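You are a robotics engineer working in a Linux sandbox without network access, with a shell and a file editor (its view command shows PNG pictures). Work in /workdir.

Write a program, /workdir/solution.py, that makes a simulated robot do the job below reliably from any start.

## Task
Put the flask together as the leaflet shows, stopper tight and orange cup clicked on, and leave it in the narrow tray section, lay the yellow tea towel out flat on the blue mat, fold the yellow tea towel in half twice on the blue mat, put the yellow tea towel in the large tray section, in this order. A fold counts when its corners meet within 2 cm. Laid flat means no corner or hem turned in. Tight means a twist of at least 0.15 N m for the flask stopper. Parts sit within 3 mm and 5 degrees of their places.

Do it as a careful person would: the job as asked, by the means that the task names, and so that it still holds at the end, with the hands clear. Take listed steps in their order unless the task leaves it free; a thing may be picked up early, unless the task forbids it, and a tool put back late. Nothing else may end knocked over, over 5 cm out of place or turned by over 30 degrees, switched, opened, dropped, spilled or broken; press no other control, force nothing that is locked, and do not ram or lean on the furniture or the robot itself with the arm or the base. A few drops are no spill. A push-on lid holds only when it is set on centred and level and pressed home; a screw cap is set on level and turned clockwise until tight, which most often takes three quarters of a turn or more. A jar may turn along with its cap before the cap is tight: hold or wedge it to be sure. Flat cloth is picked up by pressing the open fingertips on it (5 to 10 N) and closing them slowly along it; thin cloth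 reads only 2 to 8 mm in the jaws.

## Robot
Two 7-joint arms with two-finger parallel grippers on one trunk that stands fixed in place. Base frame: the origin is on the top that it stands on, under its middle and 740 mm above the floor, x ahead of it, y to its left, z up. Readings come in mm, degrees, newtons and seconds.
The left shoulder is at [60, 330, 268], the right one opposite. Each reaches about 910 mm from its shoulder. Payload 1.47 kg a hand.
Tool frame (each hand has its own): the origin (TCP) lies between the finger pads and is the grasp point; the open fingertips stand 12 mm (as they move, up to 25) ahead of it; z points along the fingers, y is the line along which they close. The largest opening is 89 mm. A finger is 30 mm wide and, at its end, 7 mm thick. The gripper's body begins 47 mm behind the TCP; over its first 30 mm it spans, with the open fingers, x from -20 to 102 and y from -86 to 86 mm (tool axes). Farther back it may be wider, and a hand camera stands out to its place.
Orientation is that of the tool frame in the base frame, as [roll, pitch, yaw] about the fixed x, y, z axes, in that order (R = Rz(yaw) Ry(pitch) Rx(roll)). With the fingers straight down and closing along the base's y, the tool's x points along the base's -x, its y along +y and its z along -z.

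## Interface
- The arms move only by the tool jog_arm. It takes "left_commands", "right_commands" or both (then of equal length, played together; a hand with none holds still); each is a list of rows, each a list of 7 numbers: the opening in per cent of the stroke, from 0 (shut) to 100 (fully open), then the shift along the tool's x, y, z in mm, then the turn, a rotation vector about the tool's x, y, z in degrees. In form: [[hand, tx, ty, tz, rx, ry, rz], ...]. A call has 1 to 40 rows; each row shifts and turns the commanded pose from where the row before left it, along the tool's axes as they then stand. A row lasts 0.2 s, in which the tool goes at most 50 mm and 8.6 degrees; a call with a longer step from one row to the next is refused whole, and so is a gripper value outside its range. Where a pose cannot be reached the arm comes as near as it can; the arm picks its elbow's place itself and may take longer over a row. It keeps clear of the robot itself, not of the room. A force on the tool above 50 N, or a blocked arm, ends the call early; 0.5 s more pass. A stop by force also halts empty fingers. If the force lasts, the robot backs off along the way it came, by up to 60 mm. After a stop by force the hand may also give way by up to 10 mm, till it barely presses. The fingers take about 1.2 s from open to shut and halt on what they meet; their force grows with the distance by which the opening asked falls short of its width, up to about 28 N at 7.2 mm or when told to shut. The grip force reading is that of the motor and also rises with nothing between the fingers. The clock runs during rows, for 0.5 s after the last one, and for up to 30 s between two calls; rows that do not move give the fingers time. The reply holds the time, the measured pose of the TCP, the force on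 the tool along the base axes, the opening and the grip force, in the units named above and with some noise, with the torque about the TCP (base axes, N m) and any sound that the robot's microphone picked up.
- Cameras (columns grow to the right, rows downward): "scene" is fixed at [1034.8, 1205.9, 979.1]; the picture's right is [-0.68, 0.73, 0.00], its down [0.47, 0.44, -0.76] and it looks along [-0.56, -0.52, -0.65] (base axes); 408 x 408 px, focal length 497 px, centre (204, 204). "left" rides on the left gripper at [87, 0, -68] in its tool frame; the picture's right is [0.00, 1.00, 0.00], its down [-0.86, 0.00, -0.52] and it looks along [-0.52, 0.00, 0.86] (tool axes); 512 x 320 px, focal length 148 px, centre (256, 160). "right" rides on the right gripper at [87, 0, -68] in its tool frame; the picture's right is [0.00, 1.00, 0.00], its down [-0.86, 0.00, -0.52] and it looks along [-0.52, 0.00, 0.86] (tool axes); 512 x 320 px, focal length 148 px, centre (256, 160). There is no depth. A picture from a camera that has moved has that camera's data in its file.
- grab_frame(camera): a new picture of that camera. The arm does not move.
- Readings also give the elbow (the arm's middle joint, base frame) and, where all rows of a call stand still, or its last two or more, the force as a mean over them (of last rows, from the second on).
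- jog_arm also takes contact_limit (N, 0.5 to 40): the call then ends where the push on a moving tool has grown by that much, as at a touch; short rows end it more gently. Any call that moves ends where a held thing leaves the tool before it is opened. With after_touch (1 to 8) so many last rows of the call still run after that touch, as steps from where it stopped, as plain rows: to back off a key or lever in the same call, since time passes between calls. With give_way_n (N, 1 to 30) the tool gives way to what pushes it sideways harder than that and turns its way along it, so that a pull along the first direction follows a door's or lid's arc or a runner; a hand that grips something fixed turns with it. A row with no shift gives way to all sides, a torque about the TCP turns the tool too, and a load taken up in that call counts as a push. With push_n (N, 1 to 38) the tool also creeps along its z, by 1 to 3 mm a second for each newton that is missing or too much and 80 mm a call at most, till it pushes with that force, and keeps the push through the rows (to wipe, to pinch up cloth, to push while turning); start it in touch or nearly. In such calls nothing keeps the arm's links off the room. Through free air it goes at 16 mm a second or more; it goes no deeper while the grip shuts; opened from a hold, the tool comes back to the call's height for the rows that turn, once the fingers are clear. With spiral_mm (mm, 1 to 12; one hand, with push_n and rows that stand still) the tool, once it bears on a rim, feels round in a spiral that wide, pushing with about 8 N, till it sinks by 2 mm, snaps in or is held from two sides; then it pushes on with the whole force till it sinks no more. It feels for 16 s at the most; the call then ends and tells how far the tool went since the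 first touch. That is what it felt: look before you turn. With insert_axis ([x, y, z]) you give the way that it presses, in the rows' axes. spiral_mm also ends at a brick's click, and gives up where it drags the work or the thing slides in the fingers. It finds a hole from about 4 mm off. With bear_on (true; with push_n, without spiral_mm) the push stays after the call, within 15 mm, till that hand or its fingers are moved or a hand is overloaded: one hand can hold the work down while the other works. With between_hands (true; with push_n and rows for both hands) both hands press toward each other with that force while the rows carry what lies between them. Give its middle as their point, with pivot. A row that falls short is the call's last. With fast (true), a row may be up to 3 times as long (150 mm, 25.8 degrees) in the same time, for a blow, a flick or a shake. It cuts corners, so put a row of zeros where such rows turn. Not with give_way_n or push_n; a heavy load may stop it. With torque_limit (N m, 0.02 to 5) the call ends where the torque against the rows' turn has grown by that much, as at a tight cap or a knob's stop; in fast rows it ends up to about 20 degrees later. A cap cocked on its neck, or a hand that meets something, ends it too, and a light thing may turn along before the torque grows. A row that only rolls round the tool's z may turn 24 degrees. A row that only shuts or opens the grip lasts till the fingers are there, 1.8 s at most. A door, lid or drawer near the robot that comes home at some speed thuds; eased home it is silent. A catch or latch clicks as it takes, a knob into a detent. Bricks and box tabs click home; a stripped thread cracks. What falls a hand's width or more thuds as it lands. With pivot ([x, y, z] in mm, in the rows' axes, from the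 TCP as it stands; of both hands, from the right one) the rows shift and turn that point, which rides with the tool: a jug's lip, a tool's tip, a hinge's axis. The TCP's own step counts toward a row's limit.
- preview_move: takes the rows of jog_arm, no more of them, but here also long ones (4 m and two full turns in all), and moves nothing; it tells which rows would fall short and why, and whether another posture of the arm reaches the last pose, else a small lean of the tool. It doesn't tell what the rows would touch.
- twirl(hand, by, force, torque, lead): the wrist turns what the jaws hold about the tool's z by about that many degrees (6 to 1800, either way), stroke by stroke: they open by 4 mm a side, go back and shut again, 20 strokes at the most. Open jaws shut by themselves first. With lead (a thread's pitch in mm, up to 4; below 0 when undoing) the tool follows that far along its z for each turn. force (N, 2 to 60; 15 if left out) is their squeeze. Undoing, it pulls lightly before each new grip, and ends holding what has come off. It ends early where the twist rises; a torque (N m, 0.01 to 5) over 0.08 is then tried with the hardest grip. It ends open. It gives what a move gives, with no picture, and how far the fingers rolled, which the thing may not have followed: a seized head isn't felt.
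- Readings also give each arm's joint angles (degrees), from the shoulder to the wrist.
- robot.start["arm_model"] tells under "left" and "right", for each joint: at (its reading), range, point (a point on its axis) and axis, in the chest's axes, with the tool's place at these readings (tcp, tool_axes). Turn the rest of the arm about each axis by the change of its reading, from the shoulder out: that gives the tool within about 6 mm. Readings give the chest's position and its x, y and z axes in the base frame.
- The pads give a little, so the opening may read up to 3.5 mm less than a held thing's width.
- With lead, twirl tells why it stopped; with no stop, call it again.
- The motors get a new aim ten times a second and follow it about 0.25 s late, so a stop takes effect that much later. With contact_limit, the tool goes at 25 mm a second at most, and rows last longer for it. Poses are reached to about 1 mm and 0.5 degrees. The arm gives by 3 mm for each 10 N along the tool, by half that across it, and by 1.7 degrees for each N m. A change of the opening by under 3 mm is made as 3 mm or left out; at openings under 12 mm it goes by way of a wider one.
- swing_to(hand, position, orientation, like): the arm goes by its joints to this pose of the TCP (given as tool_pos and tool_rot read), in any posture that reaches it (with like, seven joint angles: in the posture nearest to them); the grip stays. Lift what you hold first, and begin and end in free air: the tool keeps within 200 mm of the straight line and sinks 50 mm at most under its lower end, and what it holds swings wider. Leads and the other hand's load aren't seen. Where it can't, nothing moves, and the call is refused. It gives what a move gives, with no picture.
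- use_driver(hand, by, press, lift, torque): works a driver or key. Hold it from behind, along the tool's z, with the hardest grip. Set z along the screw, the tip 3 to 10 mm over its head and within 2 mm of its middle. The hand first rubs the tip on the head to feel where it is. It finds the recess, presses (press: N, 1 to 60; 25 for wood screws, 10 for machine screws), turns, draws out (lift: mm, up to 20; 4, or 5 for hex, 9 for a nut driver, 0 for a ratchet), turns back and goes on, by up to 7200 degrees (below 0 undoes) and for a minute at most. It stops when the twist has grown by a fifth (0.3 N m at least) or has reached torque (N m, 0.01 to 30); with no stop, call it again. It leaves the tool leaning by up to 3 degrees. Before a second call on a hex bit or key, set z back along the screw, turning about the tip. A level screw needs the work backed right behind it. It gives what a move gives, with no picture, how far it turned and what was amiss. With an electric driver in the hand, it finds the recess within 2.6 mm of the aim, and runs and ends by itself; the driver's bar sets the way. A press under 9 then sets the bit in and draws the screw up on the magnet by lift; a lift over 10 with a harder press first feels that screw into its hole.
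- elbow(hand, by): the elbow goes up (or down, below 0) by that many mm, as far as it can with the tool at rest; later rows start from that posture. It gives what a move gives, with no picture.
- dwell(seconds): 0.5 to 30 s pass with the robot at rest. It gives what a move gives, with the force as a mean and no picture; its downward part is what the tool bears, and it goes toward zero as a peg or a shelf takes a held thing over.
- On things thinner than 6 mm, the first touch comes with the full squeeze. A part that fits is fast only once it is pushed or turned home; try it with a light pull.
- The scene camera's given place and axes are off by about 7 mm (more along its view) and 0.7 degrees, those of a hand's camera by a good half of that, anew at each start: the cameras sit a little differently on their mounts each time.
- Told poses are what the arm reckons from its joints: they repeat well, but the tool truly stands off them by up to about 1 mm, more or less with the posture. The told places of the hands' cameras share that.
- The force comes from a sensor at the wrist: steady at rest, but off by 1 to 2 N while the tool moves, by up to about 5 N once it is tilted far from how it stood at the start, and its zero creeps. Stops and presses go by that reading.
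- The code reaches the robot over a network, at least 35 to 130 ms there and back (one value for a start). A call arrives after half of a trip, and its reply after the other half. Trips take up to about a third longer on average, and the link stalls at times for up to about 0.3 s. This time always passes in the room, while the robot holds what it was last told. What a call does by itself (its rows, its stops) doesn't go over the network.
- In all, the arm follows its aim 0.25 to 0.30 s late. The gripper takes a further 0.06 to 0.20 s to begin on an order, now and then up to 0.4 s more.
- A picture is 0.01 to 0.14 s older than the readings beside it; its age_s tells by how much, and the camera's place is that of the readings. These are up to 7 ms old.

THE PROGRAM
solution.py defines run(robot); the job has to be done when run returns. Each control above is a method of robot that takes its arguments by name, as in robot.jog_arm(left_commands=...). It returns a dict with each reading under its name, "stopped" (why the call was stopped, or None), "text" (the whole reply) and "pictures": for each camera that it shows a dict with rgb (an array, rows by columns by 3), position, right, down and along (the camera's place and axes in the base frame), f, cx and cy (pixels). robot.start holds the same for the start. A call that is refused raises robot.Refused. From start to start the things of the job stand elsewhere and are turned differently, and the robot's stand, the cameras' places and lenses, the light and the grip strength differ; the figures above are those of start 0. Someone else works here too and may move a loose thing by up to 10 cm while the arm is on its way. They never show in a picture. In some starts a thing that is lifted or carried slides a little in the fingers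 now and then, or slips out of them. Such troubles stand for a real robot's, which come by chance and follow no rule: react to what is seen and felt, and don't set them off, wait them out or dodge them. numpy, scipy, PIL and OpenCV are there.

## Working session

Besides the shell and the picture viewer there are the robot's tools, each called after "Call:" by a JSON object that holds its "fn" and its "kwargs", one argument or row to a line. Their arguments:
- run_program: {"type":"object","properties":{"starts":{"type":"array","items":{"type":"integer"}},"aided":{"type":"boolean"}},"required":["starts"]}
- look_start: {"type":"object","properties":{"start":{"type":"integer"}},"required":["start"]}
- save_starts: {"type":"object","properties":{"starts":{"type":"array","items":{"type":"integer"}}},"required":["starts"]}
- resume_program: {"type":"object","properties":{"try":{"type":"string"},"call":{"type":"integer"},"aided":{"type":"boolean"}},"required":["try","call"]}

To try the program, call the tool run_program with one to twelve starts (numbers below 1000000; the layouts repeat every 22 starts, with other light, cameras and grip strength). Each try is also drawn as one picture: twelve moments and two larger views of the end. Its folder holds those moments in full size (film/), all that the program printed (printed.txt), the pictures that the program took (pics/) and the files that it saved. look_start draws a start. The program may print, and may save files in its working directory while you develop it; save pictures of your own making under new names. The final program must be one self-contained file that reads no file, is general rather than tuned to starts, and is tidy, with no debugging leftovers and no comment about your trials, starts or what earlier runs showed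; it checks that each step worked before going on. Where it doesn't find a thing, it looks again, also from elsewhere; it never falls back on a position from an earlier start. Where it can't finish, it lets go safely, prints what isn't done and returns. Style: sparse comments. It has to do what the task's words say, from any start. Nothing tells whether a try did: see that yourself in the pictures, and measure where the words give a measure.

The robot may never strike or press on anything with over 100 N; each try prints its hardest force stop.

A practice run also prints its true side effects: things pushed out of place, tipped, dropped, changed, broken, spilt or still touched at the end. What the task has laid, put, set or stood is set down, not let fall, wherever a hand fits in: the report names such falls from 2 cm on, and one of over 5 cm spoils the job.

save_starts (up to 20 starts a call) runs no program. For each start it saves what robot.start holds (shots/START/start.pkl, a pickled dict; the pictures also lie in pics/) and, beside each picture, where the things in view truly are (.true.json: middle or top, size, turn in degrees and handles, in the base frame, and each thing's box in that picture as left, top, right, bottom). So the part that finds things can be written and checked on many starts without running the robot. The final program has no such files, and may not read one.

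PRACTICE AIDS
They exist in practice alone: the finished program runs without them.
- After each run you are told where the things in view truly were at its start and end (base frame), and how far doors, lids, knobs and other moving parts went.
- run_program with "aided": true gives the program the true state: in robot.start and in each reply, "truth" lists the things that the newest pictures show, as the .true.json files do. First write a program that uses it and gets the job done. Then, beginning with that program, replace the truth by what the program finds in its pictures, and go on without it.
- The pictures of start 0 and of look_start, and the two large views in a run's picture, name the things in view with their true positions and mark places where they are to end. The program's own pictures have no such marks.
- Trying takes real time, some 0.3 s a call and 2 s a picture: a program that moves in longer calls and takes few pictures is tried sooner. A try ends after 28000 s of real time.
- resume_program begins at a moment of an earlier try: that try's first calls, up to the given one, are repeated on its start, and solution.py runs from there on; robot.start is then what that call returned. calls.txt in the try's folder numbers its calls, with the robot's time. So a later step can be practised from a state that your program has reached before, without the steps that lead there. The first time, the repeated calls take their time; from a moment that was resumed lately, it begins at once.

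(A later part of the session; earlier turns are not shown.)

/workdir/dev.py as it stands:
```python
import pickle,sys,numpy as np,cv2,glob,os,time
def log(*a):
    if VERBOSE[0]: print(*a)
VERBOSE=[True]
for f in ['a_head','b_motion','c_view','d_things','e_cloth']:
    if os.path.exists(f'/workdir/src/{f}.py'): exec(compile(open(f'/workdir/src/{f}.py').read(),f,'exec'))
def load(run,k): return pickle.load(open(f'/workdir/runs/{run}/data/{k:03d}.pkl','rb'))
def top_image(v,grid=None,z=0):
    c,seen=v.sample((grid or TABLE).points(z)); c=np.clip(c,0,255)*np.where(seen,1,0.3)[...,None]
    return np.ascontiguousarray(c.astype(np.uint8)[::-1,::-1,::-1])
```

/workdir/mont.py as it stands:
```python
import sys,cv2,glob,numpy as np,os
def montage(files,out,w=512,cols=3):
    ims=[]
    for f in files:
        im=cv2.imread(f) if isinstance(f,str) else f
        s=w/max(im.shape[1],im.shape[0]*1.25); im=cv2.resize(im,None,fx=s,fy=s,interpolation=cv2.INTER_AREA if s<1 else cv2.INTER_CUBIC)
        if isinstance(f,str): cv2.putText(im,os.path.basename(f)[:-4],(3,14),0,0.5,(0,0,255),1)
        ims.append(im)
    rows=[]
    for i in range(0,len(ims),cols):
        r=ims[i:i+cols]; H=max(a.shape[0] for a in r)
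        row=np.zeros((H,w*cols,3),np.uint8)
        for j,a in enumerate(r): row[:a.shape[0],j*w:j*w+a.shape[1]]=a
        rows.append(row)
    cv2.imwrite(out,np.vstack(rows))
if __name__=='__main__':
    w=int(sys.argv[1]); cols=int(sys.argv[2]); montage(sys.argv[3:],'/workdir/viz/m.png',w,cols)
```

```bash
cd /workdir; for s in 75 76 77 78 79; do echo "=== $s"; awk '/^  \[/{match($0,/\[[0-9]+\|[0-9.]+/); t=substr($0,RSTART+1,RLENGTH-1)} /^(STAGE|sheet|DONE|FLAT|note (tug|iron|unfold|refused)|LAY|length)/{print t, $0} /^   TOWEL/{last=$0} /^sheet/{print "      " last}' runs/059_start$s/trace.txt | cut -c1-150 | sed -e 's/\([0-9]\)\.[0-9]\{4,\}/\1/g'; cat runs/059_start$s/printed.txt | tail -3; done
```

```text
=== 75
201|412.0 STAGE spread
219|452.6 length 472 c3@27 c1@0
247|513.2 LAY 1
268|562.6 LAY -1
281|588.0 note tug
302|617.8 sheet [311. 336.] w 293 298 l 436 439 flaps 0.42 gaps [2, 2, 1, 1] diag [523, 525]
         TOWEL [[460, 117, 2], [168, 116, 2], [163, 554, 2], [459, 555, 2]] 1.0 9.0 d [292, 528, 438, 438, 527, 296]
302|617.8 FLAT
302|617.8 STAGE fold1
324|660.2 sheet [368. 335.] w 150 152 l 437 440 flaps 0.34 gaps [-1, -1, 2, 2] diag [461, 462]
         TOWEL [[441, 117, 9], [439, 117, 8], [441, 555, 3], [443, 553, 3]] 0.51 12.0 d [2, 438, 438, 436, 436, 3]
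324|660.2 STAGE fold2
338|684.2 sheet [369. 446.] w 144 151 l 218 223 flaps 0.24 gaps [0, -3, 0, 3] diag [260, 266]
         TOWEL [[439, 559, 9], [439, 552, 14], [441, 555, 2], [444, 553, 3]] 0.26 19.0 d [7, 4, 4, 8, 5, 4]
349|699.5 sheet [369. 446.] w 144 151 l 219 222 flaps 0.25 gaps [1, -4, 0, 2] diag [260, 266]
         TOWEL [[440, 559, 6], [439, 552, 9], [441, 555, 2], [444, 553, 3]] 0.26 17.0 d [7, 4, 4, 7, 5, 4]
349|699.5 STAGE stow
356|707.0 sheet [369. 446.] w 144 151 l 220 222 flaps 0.24 gaps [1, -3, 1, 3] diag [259, 265]
         TOWEL [[440, 559, 6], [439, 552, 9], [441, 555, 2], [444, 553, 3]] 0.26 17.0 d [7, 4, 4, 7, 5, 4]
372|736.0 sheet [323. 826.] w 147 182 l 232 240 flaps 0.42 gaps [1, 1, -8, -6] diag [286, 283]
         TOWEL [[411, 759, 7], [411, 761, 9], [397, 758, 9], [397, 756, 10]] 0.24 29.0 d [2, 14, 14, 14, 15, 2]
372|736.0 STAGE spread
376|742.6 note unfold [361.04 796.96]
407|821.7 length 492 c1@33 c3@3
434|880.1 LAY 1
455|924.1 LAY -1
468|948.9 note tug
489|977.8 sheet [311. 337.] w 291 296 l 435 438 flaps 0.40 gaps [0, 1, 3, 4] diag [523, 520]
         TOWEL [[165, 554, 2], [459, 553, 4], [454, 119, 3], [162, 119, 2]] 0.99 10.0 d [294, 522, 434, 435, 526, 292]
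489|977.8 FLAT
489|977.8 STAGE fold1
511|1015.7 sheet [368. 336.] w 148 151 l 435 439 flaps 0.33 gaps [-2, -1, 3, 4] diag [459, 460]
         TOWEL [[441, 554, 4], [441, 552, 7], [440, 119, 11], [439, 117, 9]] 0.51 13.0 d [2, 435, 433, 437, 435, 2]
511|1015.7 STAGE fold2
525|1040.1 sheet [398. 402.] w 48 206 l 36 306 flaps 0.68 gaps [28, -3, 19, 41] diag [268, 343]
         TOWEL [[441, 554, 4], [441, 552, 7], [414, 549, 13], [504, 314, 1]] 0.34 37.0 d [2, 27, 27, 248, 246, 252]
525|1040.1 STAGE spread
541|1075.1 length 387 c3@49 c1@3
558|1119.1 length 469 c1@26 c3@1
587|1170.6 LAY 1
609|1217.2 LAY -1
622|1242.7 note tug
643|1272.9 sheet [311. 316.] w 283 294 l 433 437 flaps 0.44 gaps [3, 0, 9, 1] diag [518, 517]
         TOWEL [[465, 525, 6], [169, 535, 9], [165, 101, 9], [448, 99, 20]] 0.98 20.0 d [296, 519, 434, 426, 518, 283]
643|1272.9 note iron (1, -1)
659|1294.5 sheet [311. 316.] w 288 294 l 434 437 flaps 0.44 gaps [3, 1, 5, 1] diag [517, 520]
         TOWEL [[465, 525, 6], [169, 535, 9], [165, 101, 9], [451, 96, 17]] 0.99 17.0 d [296, 519, 434, 429, 522, 286]
659|1294.5 FLAT
659|1294.5 STAGE fold1
681|1339.0 sheet [367. 335.] w 136 152 l 435 438 flaps 0.54 gaps [8, -3, 7, 1] diag [453, 459]
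         TOWEL [[441, 548, 9], [441, 551, 3], [427, 116, 2], [431, 118, 16]] 0.49 19.0 d [3, 432, 435, 430, 433, 4]
681|1339.0 STAGE fold2
695|1363.1 sheet [369. 447.] w 145 150 l 216 223 flaps 0.57 gaps [2, 2, 2, 8] diag [254, 260]
         TOWEL [[441, 549, 4], [441, 551, 2], [424, 530, 9], [432, 554, 7]] 0.25 31.0 d [2, 25, 27, 10, 9, 25]
706|1376.8 sheet [369. 447.] w 146 151 l 217 223 flaps 0.31 gaps [2, 4, 3, 9] diag [254, 258]
         TOWEL [[442, 549, 3], [441, 551, 2], [427, 551, 15], [434, 552, 4]] 0.26 34.0 d [2, 15, 14, 9, 7, 7]
706|1376.8 STAGE stow
713|1384.2 sheet [370. 447.] w 146 152 l 217 224 flaps 0.31 gaps [3, 4, 3, 9] diag [254, 258]
         TOWEL [[442, 549, 3], [441, 551, 2], [427, 551, 15], [434, 552, 4]] 0.26 34.0 d [2, 15, 14, 9, 7, 7]
729|1414.3 sheet [302. 781.] w 60 186 l 165 241 flaps 1.35 gaps [-12, -11, 12, -11] diag [301, 269]
         TOWEL [[417, 571, 3], [422, 593, 5], [413, 772, 7], [270, 754, 20]] 0.37 48.0 d [23, 201, 179, 235, 221, 144]
729|1414.3 STAGE spread
=== 76
180|379.5 STAGE spread
198|420.4 length 478 c3@17 c1@1
224|477.4 LAY 1
246|526.8 LAY -1
259|552.1 note tug
280|583.4 sheet [294. 322.] w 295 297 l 437 441 flaps 0.43 gaps [0, 2, 5, 1] diag [527, 522]
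         TOWEL [[458, 119, 7], [168, 91, 2], [129, 527, 2], [422, 552, 1]] 1.0 8.0 d [291, 524, 438, 434, 526, 294]
292|606.1 LAY 1
313|647.7 LAY -1
326|674.3 note tug
347|703.9 sheet [296. 322.] w 294 298 l 436 439 flaps 0.44 gaps [0, 3, 4, 3] diag [523, 521]
         TOWEL [[457, 116, 14], [168, 93, 2], [135, 527, 2], [425, 548, 1]] 1.0 14.0 d [290, 522, 435, 433, 523, 291]
359|727.3 LAY 1
380|770.1 LAY -1
393|796.0 note tug
414|827.6 sheet [311. 289.] w 293 297 l 437 440 flaps 0.46 gaps [1, 3, 6, 3] diag [524, 521]
         TOWEL [[455, 72, 16], [166, 69, 2], [165, 507, 2], [457, 506, 2]] 1.0 16.0 d [289, 523, 438, 434, 525, 292]
414|827.6 FLAT
414|827.6 STAGE fold1
436|870.7 sheet [369. 284.] w 146 152 l 437 440 flaps 0.35 gaps [-1, -1, 10, 3] diag [458, 457]
         TOWEL [[432, 69, 19], [439, 67, 13], [440, 503, 5], [443, 500, 5]] 0.51 19.0 d [7, 434, 436, 431, 433, 4]
436|870.7 STAGE fold2
450|895.7 sheet [370. 394.] w 145 154 l 216 218 flaps 0.30 gaps [1, -1, -1, 2] diag [257, 262]
         TOWEL [[434, 502, 6], [437, 492, 17], [440, 503, 3], [443, 500, 4]] 0.27 21.0 d [10, 6, 11, 9, 10, 4]
461|911.0 sheet [370. 394.] w 145 154 l 217 218 flaps 0.23 gaps [1, -1, 0, 2] diag [256, 261]
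         TOWEL [[437, 502, 5], [439, 497, 12], [440, 503, 2], [442, 501, 3]] 0.27 15.0 d [5, 3, 6, 5, 5, 3]
461|911.0 STAGE stow
468|918.9 sheet [370. 394.] w 146 154 l 216 218 flaps 0.23 gaps [1, -1, 0, 2] diag [256, 261]
         TOWEL [[437, 502, 5], [439, 497, 12], [440, 503, 2], [442, 501, 3]] 0.27 15.0 d [5, 3, 6, 5, 5, 3]
484|948.6 sheet [313. 749.] w 149 168 l 223 239 flaps 0.32 gaps [1, -3, -12, 1] diag [273, 291]
         TOWEL [[398, 699, 21], [390, 691, 36], [415, 693, 7], [405, 694, 10]] 0.25 41.0 d [11, 18, 25, 9, 15, 10]
495|963.4 sheet [316. 757.] w 143 155 l 212 226 flaps 0.27 gaps [1, -3, 7, 7] diag [261, 259]
         TOWEL [[416, 702, 12], [413, 697, 20], [424, 702, 7], [424, 694, 7]] 0.26 29.0 d [6, 8, 12, 11, 11, 8]
495|963.4 DONE 12
495|963.4 STAGE spread
499|970.4 note unfold [375 730.96      ]
518|1018.3 note unfold [269 458]
537|1065.0 note unfold [285 448.96      ]
568|1142.5 length 451 c1@82 c3@1
585|1187.7 length 454 c2@99 c1@0
602|1231.0 length 470 c1@26 c3@3
630|1295.2 LAY 1
652|1340.9 LAY -1
=== 77
178|377.4 STAGE spread
196|419.1 length 432 c3@28 c1@51
213|464.0 length 401 c1@29 c3@1
230|504.2 length 473 c3@15 c1@0
259|561.0 LAY 1
280|606.7 LAY -1
293|632.0 note tug
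314|663.9 sheet [285. 364.] w 294 297 l 436 442 flaps 0.35 gaps [0, 3, 3, -1] diag [529, 522]
         TOWEL [[442, 152, 2], [149, 136, 2], [129, 572, 2], [423, 589, 2]] 1.0 8.0 d [293, 524, 436, 437, 529, 294]
314|663.9 FLAT
314|663.9 STAGE fold1
332|705.6 STAGE spread
355|754.5 length 407 c0@56 c3@4
372|795.8 length 476 c3@25 c1@1
400|849.3 LAY 1
425|913.5 length 342 c1@23 c3@4
442|955.0 length 435 c3@20 c1@22
459|996.5 length 447 c1@14 c3@12
476|1035.5 length 451 c2@30 c0@7
493|1075.2 length 487 c0@18 c2@1
510|1120.9 length 490 c2@23 c0@5
539|1174.0 LAY 1
565|1236.8 length 454 c0@53 c2@4
=== 78
205|413.1 STAGE spread
230|470.1 length 478 c3@18 c1@6
257|523.5 LAY 1
279|567.7 LAY -1
302|616.9 LAY 1
323|659.1 LAY -1
336|684.9 note tug
357|713.6 sheet [292. 317.] w 294 299 l 437 442 flaps 0.51 gaps [2, 4, 2, 2] diag [524, 526]
         TOWEL [[459, 110, 2], [167, 89, 2], [132, 523, 2], [423, 547, 2]] 1.0 10.0 d [293, 527, 435, 438, 525, 292]
369|735.6 LAY 1
390|777.1 LAY -1
403|802.2 note tug
424|830.9 sheet [312. 280.] w 294 298 l 438 441 flaps 0.56 gaps [4, 2, 1, 3] diag [520, 527]
         TOWEL [[460, 60, 2], [167, 66, 2], [169, 502, 2], [460, 498, 2]] 1.0 10.0 d [293, 529, 436, 438, 522, 291]
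424|830.9 FLAT
424|830.9 STAGE fold1
446|870.3 sheet [367. 284.] w 150 155 l 439 441 flaps 0.43 gaps [0, -1, 4, 3] diag [459, 462]
         TOWEL [[442, 65, 5], [439, 69, 5], [439, 505, 6], [443, 500, 6]] 0.51 11.0 d [5, 440, 436, 435, 431, 6]
446|870.3 STAGE fold2
460|899.0 sheet [366. 395.] w 146 155 l 221 225 flaps 0.27 gaps [1, -4, 1, 2] diag [263, 269]
         TOWEL [[439, 507, 12], [437, 500, 14], [440, 505, 3], [444, 500, 3]] 0.27 18.0 d [7, 2, 6, 9, 7, 6]
471|912.7 sheet [367. 395.] w 146 155 l 221 225 flaps 0.27 gaps [1, -4, 1, 1] diag [264, 269]
         TOWEL [[439, 508, 10], [438, 501, 10], [440, 505, 3], [444, 500, 4]] 0.27 17.0 d [7, 3, 4, 9, 6, 6]
471|912.7 STAGE stow
478|920.2 sheet [366. 395.] w 146 155 l 221 226 flaps 0.26 gaps [1, -3, 1, 1] diag [264, 268]
         TOWEL [[439, 508, 10], [438, 501, 10], [440, 505, 3], [444, 500, 4]] 0.27 17.0 d [7, 3, 4, 9, 6, 6]
494|949.7 sheet [299. 771.] w 148 171 l 223 225 flaps 0.29 gaps [0, 0, -5, 2] diag [268, 274]
         TOWEL [[400, 711, 11], [399, 714, 12], [382, 705, 7], [385, 705, 9]] 0.25 28.0 d [3, 19, 19, 16, 17, 3]
505|964.0 sheet [299. 770.] w 148 173 l 207 224 flaps 0.28 gaps [0, 0, -7, 3] diag [266, 275]
         TOWEL [[399, 710, 11], [398, 712, 12], [381, 703, 7], [384, 703, 9]] 0.25 28.0 d [2, 19, 19, 17, 17, 3]
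523|987.9 sheet [308. 769.] w 149 173 l 213 226 flaps 0.31 gaps [8, 0, -16, 1] diag [260, 282]
         TOWEL [[413, 714, 10], [411, 716, 12], [394, 701, 7], [398, 702, 8]] 0.26 29.0 d [3, 23, 23, 19, 19, 4]
534|1001.5 sheet [310. 770.] w 153 172 l 219 235 flaps 0.25 gaps [9, 0, -18, 1] diag [263, 287]
         TOWEL [[418, 716, 10], [414, 717, 12], [401, 702, 7], [406, 704, 8]] 0.26 21.0 d [4, 22, 20, 17, 15, 5]
534|1001.5 STAGE spread
538|1008.4 note unfold [367 748]
569|1084.4 length 511 c0@20 c2@7
597|1141.5 LAY 1
618|1182.8 LAY -1
631|1208.0 note tug
652|1238.7 sheet [302. 316.] w 293 297 l 435 442 flaps 0.66 gaps [0, 7, 4, 1] diag [529, 517]
         TOWEL [[439, 540, 6], [152, 525, 15], [167, 88, 10], [457, 104, 12]] 0.99 15.0 d [287, 528, 437, 436, 520, 290]
652|1238.7 FLAT
652|1238.7 STAGE fold1
674|1283.2 sheet [361. 291.] w 145 161 l 433 445 flaps 0.51 gaps [8, 1, 4, 7] diag [450, 462]
         TOWEL [[416, 514, 5], [442, 501, 2], [429, 67, 2], [434, 79, 18]] 0.51 18.0 d [29, 447, 434, 435, 422, 13]
674|1283.2 STAGE spread
676|1284.9 note unfold [391 469]
707|1361.5 length 480 c0@12 c2@4
=== 79
176|363.5 STAGE spread
194|407.9 length 475 c3@21 c1@3
222|462.0 LAY 1
244|511.5 LAY -1
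257|538.4 note tug
278|570.2 sheet [312. 338.] w 292 299 l 437 440 flaps 0.42 gaps [-1, -1, 3, 3] diag [526, 524]
         TOWEL [[163, 118, 2], [459, 122, 2], [454, 556, 7], [163, 555, 2]] 1.0 10.0 d [296, 526, 434, 437, 525, 291]
278|570.2 FLAT
278|570.2 STAGE fold1
300|613.8 sheet [370. 334.] w 146 153 l 439 441 flaps 0.37 gaps [-1, -1, 3, 4] diag [460, 463]
         TOWEL [[440, 115, 2], [444, 119, 3], [438, 551, 14], [438, 553, 12]] 0.51 14.0 d [6, 436, 432, 438, 434, 2]
300|613.8 STAGE fold2
314|638.5 sheet [370. 446.] w 145 152 l 217 223 flaps 0.24 gaps [-1, -1, 0, -2] diag [264, 262]
         TOWEL [[438, 545, 22], [441, 557, 15], [441, 551, 7], [442, 553, 5]] 0.27 22.0 d [12, 7, 6, 9, 4, 2]
325|654.2 sheet [371. 446.] w 145 152 l 218 223 flaps 0.23 gaps [-1, -1, 1, -1] diag [264, 262]
         TOWEL [[438, 550, 17], [441, 559, 9], [442, 552, 5], [442, 553, 3]] 0.27 17.0 d [9, 4, 7, 5, 6, 1]
325|654.2 STAGE stow
332|661.6 sheet [372. 446.] w 146 153 l 218 224 flaps 0.25 gaps [-2, -1, 1, -1] diag [264, 262]
         TOWEL [[438, 550, 17], [441, 559, 9], [442, 552, 5], [442, 553, 3]] 0.27 17.0 d [9, 4, 7, 5, 6, 1]
348|690.5 sheet [335. 790.] w 90 192 l 109 247 flaps 2.82 gaps [-1, 21, 14, -4] diag [304, 227]
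         TOWEL [[444, 803, 9], [339, 811, 12], [415, 607, 2], [415, 593, 1]] 0.36 54.0 d [105, 198, 218, 212, 231, 14]
348|690.5 STAGE spread
352|696.2 note unfold [355 628]
383|771.5 length 463 c3@16 c1@6
410|823.7 LAY 1
432|871.7 LAY -1
445|896.5 note tug
466|925.2 sheet [312. 341.] w 290 297 l 438 441 flaps 0.38 gaps [0, 0, 2, 3] diag [523, 524]
         TOWEL [[163, 122, 3], [457, 121, 2], [459, 554, 2], [164, 557, 4]] 1.0 9.0 d [294, 524, 433, 435, 525, 295]
466|925.2 FLAT
466|925.2 STAGE fold1
488|967.8 sheet [370. 334.] w 143 152 l 438 440 flaps 0.35 gaps [-3, -1, 2, 0] diag [461, 462]
         TOWEL [[442, 116, 2], [442, 117, 4], [442, 548, 7], [441, 551, 4]] 0.51 14.0 d [1, 432, 431, 435, 434, 3]
488|967.8 STAGE fold2
502|991.4 sheet [370. 445.] w 144 152 l 216 221 flaps 0.23 gaps [-1, -1, 1, 0] diag [262, 260]
         TOWEL [[437, 541, 24], [437, 554, 17], [441, 549, 4], [442, 552, 2]] 0.27 24.0 d [13, 9, 6, 12, 5, 3]
513|1005.6 sheet [370. 445.] w 145 152 l 216 220 flaps 0.25 gaps [-2, -1, 2, -1] diag [263, 259]
         TOWEL [[437, 546, 18], [438, 556, 11], [441, 549, 4], [442, 552, 2]] 0.27 18.0 d [10, 5, 8, 8, 6, 3]
513|1005.6 STAGE stow
520|1013.0 sheet [370. 446.] w 145 151 l 216 221 flaps 0.25 gaps [-1, 0, 1, -1] diag [262, 259]
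         TOWEL [[437, 546, 18], [438, 556, 11], [441, 549, 4], [442, 552, 2]] 0.27 18.0 d [10, 5, 8, 8, 6, 3]
536|1042.6 sheet [351. 833.] w 143 153 l 200 212 flaps 0.24 gaps [1, -1, 3, 0] diag [253, 248]
         TOWEL [[448, 771, 21], [451, 768, 19], [455, 771, 9], [459, 776, 7]] 0.25 33.0 d [4, 7, 5, 12, 11, 6]
547|1057.3 sheet [353. 832.] w 145 153 l 209 216 flaps 0.26 gaps [1, 0, 4, -1] diag [258, 253]
         TOWEL [[461, 774, 12], [463, 773, 10], [462, 772, 8], [460, 779, 7]] 0.25 27.0 d [2, 2, 1, 5, 7, 7]
547|1057.3 DONE 7
```

```bash
cd /workdir; cat show.py; cat ctx.py; for s in 69 71 72 74 75 76 78 79; do echo "== $s"; awk '/^  PIC/{p=$2} /^STAGE/{st=$2} /^sheet/{if(st=="stow") printf "%s ", p} END{print ""}' runs/059_start$s/trace.txt; done; ls runs/059_start69 | head; awk '/^STAGE stow/{f=1} f' runs/059_start72/trace.txt | head -40 | cut -c1-260
```

```text
import sys
from dev import *
from mont import montage
# usage: show.py W COLS run:k[:x0,y0,x1,y1] ...
ims=[]
for a in sys.argv[3:]:
    p=a.split(':'); 
    for k in p[1].split(','):
        d=load(p[0],int(k)); im=d['picture']['rgb'][...,::-1]
        if len(p)>2: x0,y0,x1,y1=map(int,p[2].split(',')); im=im[y0:y1,x0:x1]
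        elif d['camera']=='scene': im=im[110:300,20:300]
        else: im=im[:200,110:410]
        ims.append(np.ascontiguousarray(im))
montage(ims,'viz/m.png',int(sys.argv[1]),int(sys.argv[2]))
from dev import *
import re,ast
def bench_of(run):
    """lens, mat, tray from the trace of a run"""
    L=[l for l in open(f'runs/{run}/trace.txt') if l.startswith('calib 10')]
    f=lambda l:[np.array([float(v) for v in m.split()]) for m in re.findall(r'\[([-\d. e+]+)\]',l)][-2:]
    lens={LEFT:Lens(),RIGHT:Lens()}
    lens[LEFT].mount,m=f(L[0]); lens[RIGHT].mount,_=f(L[1])
    vs=[View(d['picture'],lens[d['camera']]) for d in (load(run,k) for k in range(1,8))]
    balance(vs[:2]+vs[5:7]); balance(vs[2:5])
    return lens,Box(m[:2],m[2:4],m[4])
def view_of(run,k,lens):
    d=load(run,k); return View(d['picture'],lens[d['camera']]),d
== 69
82 83 84 85 
== 71
51 52 92 93 
== 72
67 68 69 70 71 
== 74
46 47 48 49 87 88 89 90 91 
== 75
51 52 92 93 
== 76
60 61 62 
== 78
67 68 69 70 71 
== 79
44 45 65 66 67 
calls.txt
data
film
film.png
pics
printed.txt
solution.py
trace.txt
STAGE stow
  [412|796.7|1959] jog_arm  L p[337.0,484.9,239.6] r[180,0,0] F[0.5,-0.7,-0.4] M[0.11,0.08,0.02] w75.9 g0 q[-29,-31,-1,143,0,67,-29] 
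  [413|798.9|1961] swing_to  L p[329.9,659.9,259.6] r[180,0,90] F[0.3,-0.8,-0.2] M[0.11,0.04,0.01] w75.9 g0 q[-48,-10,-2,122,0,68,40] 
  PIC 65 left call 414
  [415|801.5|1963] swing_to  L p[350.2,679.9,260.5] r[180,0,0] F[0.3,-0.8,-0.1] M[0.12,0.04,0.01] w75.9 g0 q[-42,-4,-8,116,-1,68,-50] 
  PIC 66 left call 416
tray [2.887e+02 8.130e+02 4.000e-01] 1.3
  [417|803.2|1965] swing_to  L p[339.5,492.2,169.4] r[180,0,-1] F[0.6,-0.8,-0.1] M[0.12,0.09,0.01] w75.9 g0 q[-30,-25,0,151,0,54,-31] 
  PIC 67 left call 418
   TOWEL [[440, 560, 10], [440, 553, 10], [441, 555, 2], [442, 550, 3]] 0.26 18.0 d [7, 5, 2, 10, 4, 5]
sheet [369. 449.] w 146 153 l 222 227 flaps 0.28 gaps [-1, -1, 1, 1] diag [266, 268]
VARIANT stow 0
  [419|804.6|1966] swing_to  L p[388.1,537.8,110.0] r[174,0,0] F[0.0,-0.9,0.0] M[0.14,-0.01,0.01] w75.9 g0 q[-30,-2,-4,140,7,46,-39] 
  [420|805.5|1967] jog_arm  L p[387.9,536.8,82.6] r[174,0,0] F[0.4,-0.8,0.4] M[0.12,0.05,0.01] w75.9 g0 q[-30,1,-4,142,8,40,-40] 
  [421|806.9|1968] jog_arm  L p[387.9,537.0,52.5] r[174,0,0] F[0.3,-0.9,0.0] M[0.13,0.04,0.01] w81.3 g0 q[-30,6,-4,143,10,35,-42] 
  [422|808.9|1969] jog_arm {'contact_limit': 4} L p[387.8,537.3,21.7] r[174,0,0] F[0.3,-0.7,0.0] M[0.1,0.04,0.01] w81.3 g0 q[-35,11,1,143,10,30,-42] 
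  [423|810.5|1972] jog_arm {'push_n': 8} L p[388.1,539.4,18.8] r[175,0,0] F[-3.2,1.3,7.1] M[0.48,0.14,0.1] w82.4 g3 q[-35,11,1,143,9,28,-41] 
  [424|813.5|1987] jog_arm {'push_n': 8} L p[390.4,503.2,28.3] r[174,0,0] F[-1.0,2.5,9.2] M[0.07,0.08,-0.01] w7.6 g21 q[-32,7,3,147,10,29,-38] 
  [425|814.9|1996] jog_arm  L p[387.6,500.0,48.5] r[174,0,0] F[0.1,-1.1,-0.3] M[0.12,0.02,0.01] w7.6 g21 q[-32,3,2,147,9,33,-37] 
pinch [('left', array([388., 497.,  24.]), 7.6, 'c3@75')]
  [426|817.8|2013] jog_arm  L p[388.0,411.9,260.5] r[-180,0,0] F[0.3,-0.8,-0.2] M[0.08,0.04,0.01] w7.6 g20 q[-24,-27,8,137,4,70,-18] 
  [427|821.4|2030] jog_arm  L p[239.8,794.9,260.1] r[180,0,-90] F[0.3,-1.0,-0.5] M[0.14,0.04,0.06] w6.8 g19 q[-31,6,-39,107,3,69,-161] 
  [428|823.0|2036] jog_arm  L p[232.2,794.3,204.9] r[180,0,-90] F[0.3,-0.8,0.0] M[0.1,0.04,0.06] w6.8 g19 q[-32,8,-39,114,5,60,-163] 
  [429|827.0|2059] jog_arm  L p[377.1,794.1,64.9] r[-180,0,-90] F[0.1,-0.7,-0.2] M[0.1,0.02,0.06] w6.8 g19 q[-32,32,-27,105,19,47,-159] 
  [430|828.8|2066] jog_arm  L p[377.0,794.1,64.8] r[-180,0,-90] F[0.2,-0.9,-0.1] M[0.12,0.03,0.01] w70.5 g0 q[-32,32,-27,105,19,47,-159] 
  [431|829.9|2067] jog_arm  L p[378.0,794.5,115.8] r[-180,0,-90] F[0.3,-0.8,-0.2] M[0.11,0.05,0.01] w70.5 g0 q[-31,27,-28,103,16,53,-156] 
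  [432|830.9|2068] jog_arm  L p[379.2,794.5,169.6] r[-180,0,-90] F[0.3,-0.9,0.0] M[0.13,0.04,0.01] w70.5 g0 q[-30,23,-29,100,13,60,-154] 
  [433|832.2|2069] swing_to  L p[361.0,842.8,170.0] r[180,0,-90] F[0.4,-1.0,0.0] M[0.15,0.05,0.02] w70.5 g0 q[-60,27,0,91,0,63,-149] 
  PIC 68 left call 434
   TOWEL [[429, 747, 18], [425, 751, 26], [401, 752, 7], [410, 753, 7]] 0.25 36.0 d [6, 28, 24, 20, 15, 9]
sheet [328. 810.] w 151 168 l 212 235 flaps 0.35 gaps [2, 0, -13, -2] diag [272, 283]
  [435|833.7|2071] swing_to  L p[356.4,755.2,109.9] r[-179,0,-90] F[0.2,-0.6,-0.1] M[0.09,0.03,0.01] w70.5 g0 q[-57,17,2,116,1,46,-146] 
  [436|834.6|2072] jog_arm  L p[356.5,755.1,86.4] r[-179,0,-90] F[0.4,-0.5,0.3] M[0.07,0.06,0.01] w70.5 g0 q[-57,19,2,117,1,43,-146] 
  [437|836.4|2073] jog_arm  L p[356.5,755.1,86.4] r[-179,0,-90] F[0.3,-0.5,0.3] M[0.07,0.05,0.01] w0.0 g21 q[-57,19,2,117,1,43,-146] 
  [438|837.2|2074] jog_arm  L p[356.7,756.1,51.8] r[-179,0,-90] F[0.0,-1.0,-0.1] M[0.15,0.01,0.01] w0.0 g21 q[-57,24,2,118,1,38,-146] 
  [439|839.0|2078] jog_arm {'contact_limit': 4} L p[357.2,755.9,35.4] r[-179,0,-90] F[0.3,-0.5,1.8] M[0.14,0.01,0.02] w0.0 g21 q[-57,26,2,118,1,36,-146] ["stopped in row 5 (left hand): the force on the tool changed by as much as was asked; the commanded pose n
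  [440|840.5|2083] jog_arm {'push_n': 7} L p[357.3,756.0,34.5] r[-178,0,-90] F[-0.5,-1.7,7.3] M[0.15,0.06,0.02] w0.0 g21 q[-57,26,2,118,1,36,-146] 
note pinned [358.  756.    9.5] [-0.5 -1.7  7.3]
  [441|842.7|2091] jog_arm {'push_n': 7} L p[394.3,756.1,26.5] r[-179,0,-90] F[-1.5,-1.4,7.0] M[0.07,0.37,0.05] w77.5 g4 q[-54,30,2,112,0,37,-141] 
  [442|843.8|2095] jog_arm  L p[393.3,755.5,65.2] r[-179,0,-90] F[0.4,-1.0,-0.1] M[0.15,0.06,0.02] w75.9 g0 q[-54,25,2,112,0,42,-142] ['stopped in row 3 (left hand): the held thing left the tool; the commanded pose is now the measured one']
```

```bash
cd /workdir; python3 show.py 420 4 059_start69:83:150,0,400,190 059_start71:52,93:150,0,400,190 059_start72:68:150,0,400,190 059_start74:47,88:150,0,400,190 059_start75:52,93:150,0,400,190 059_start76:61:150,0,400,190 059_start78:68:150,0,400,190 059_start79:45,66:150,0,400,190
```

```text
(no output)
```

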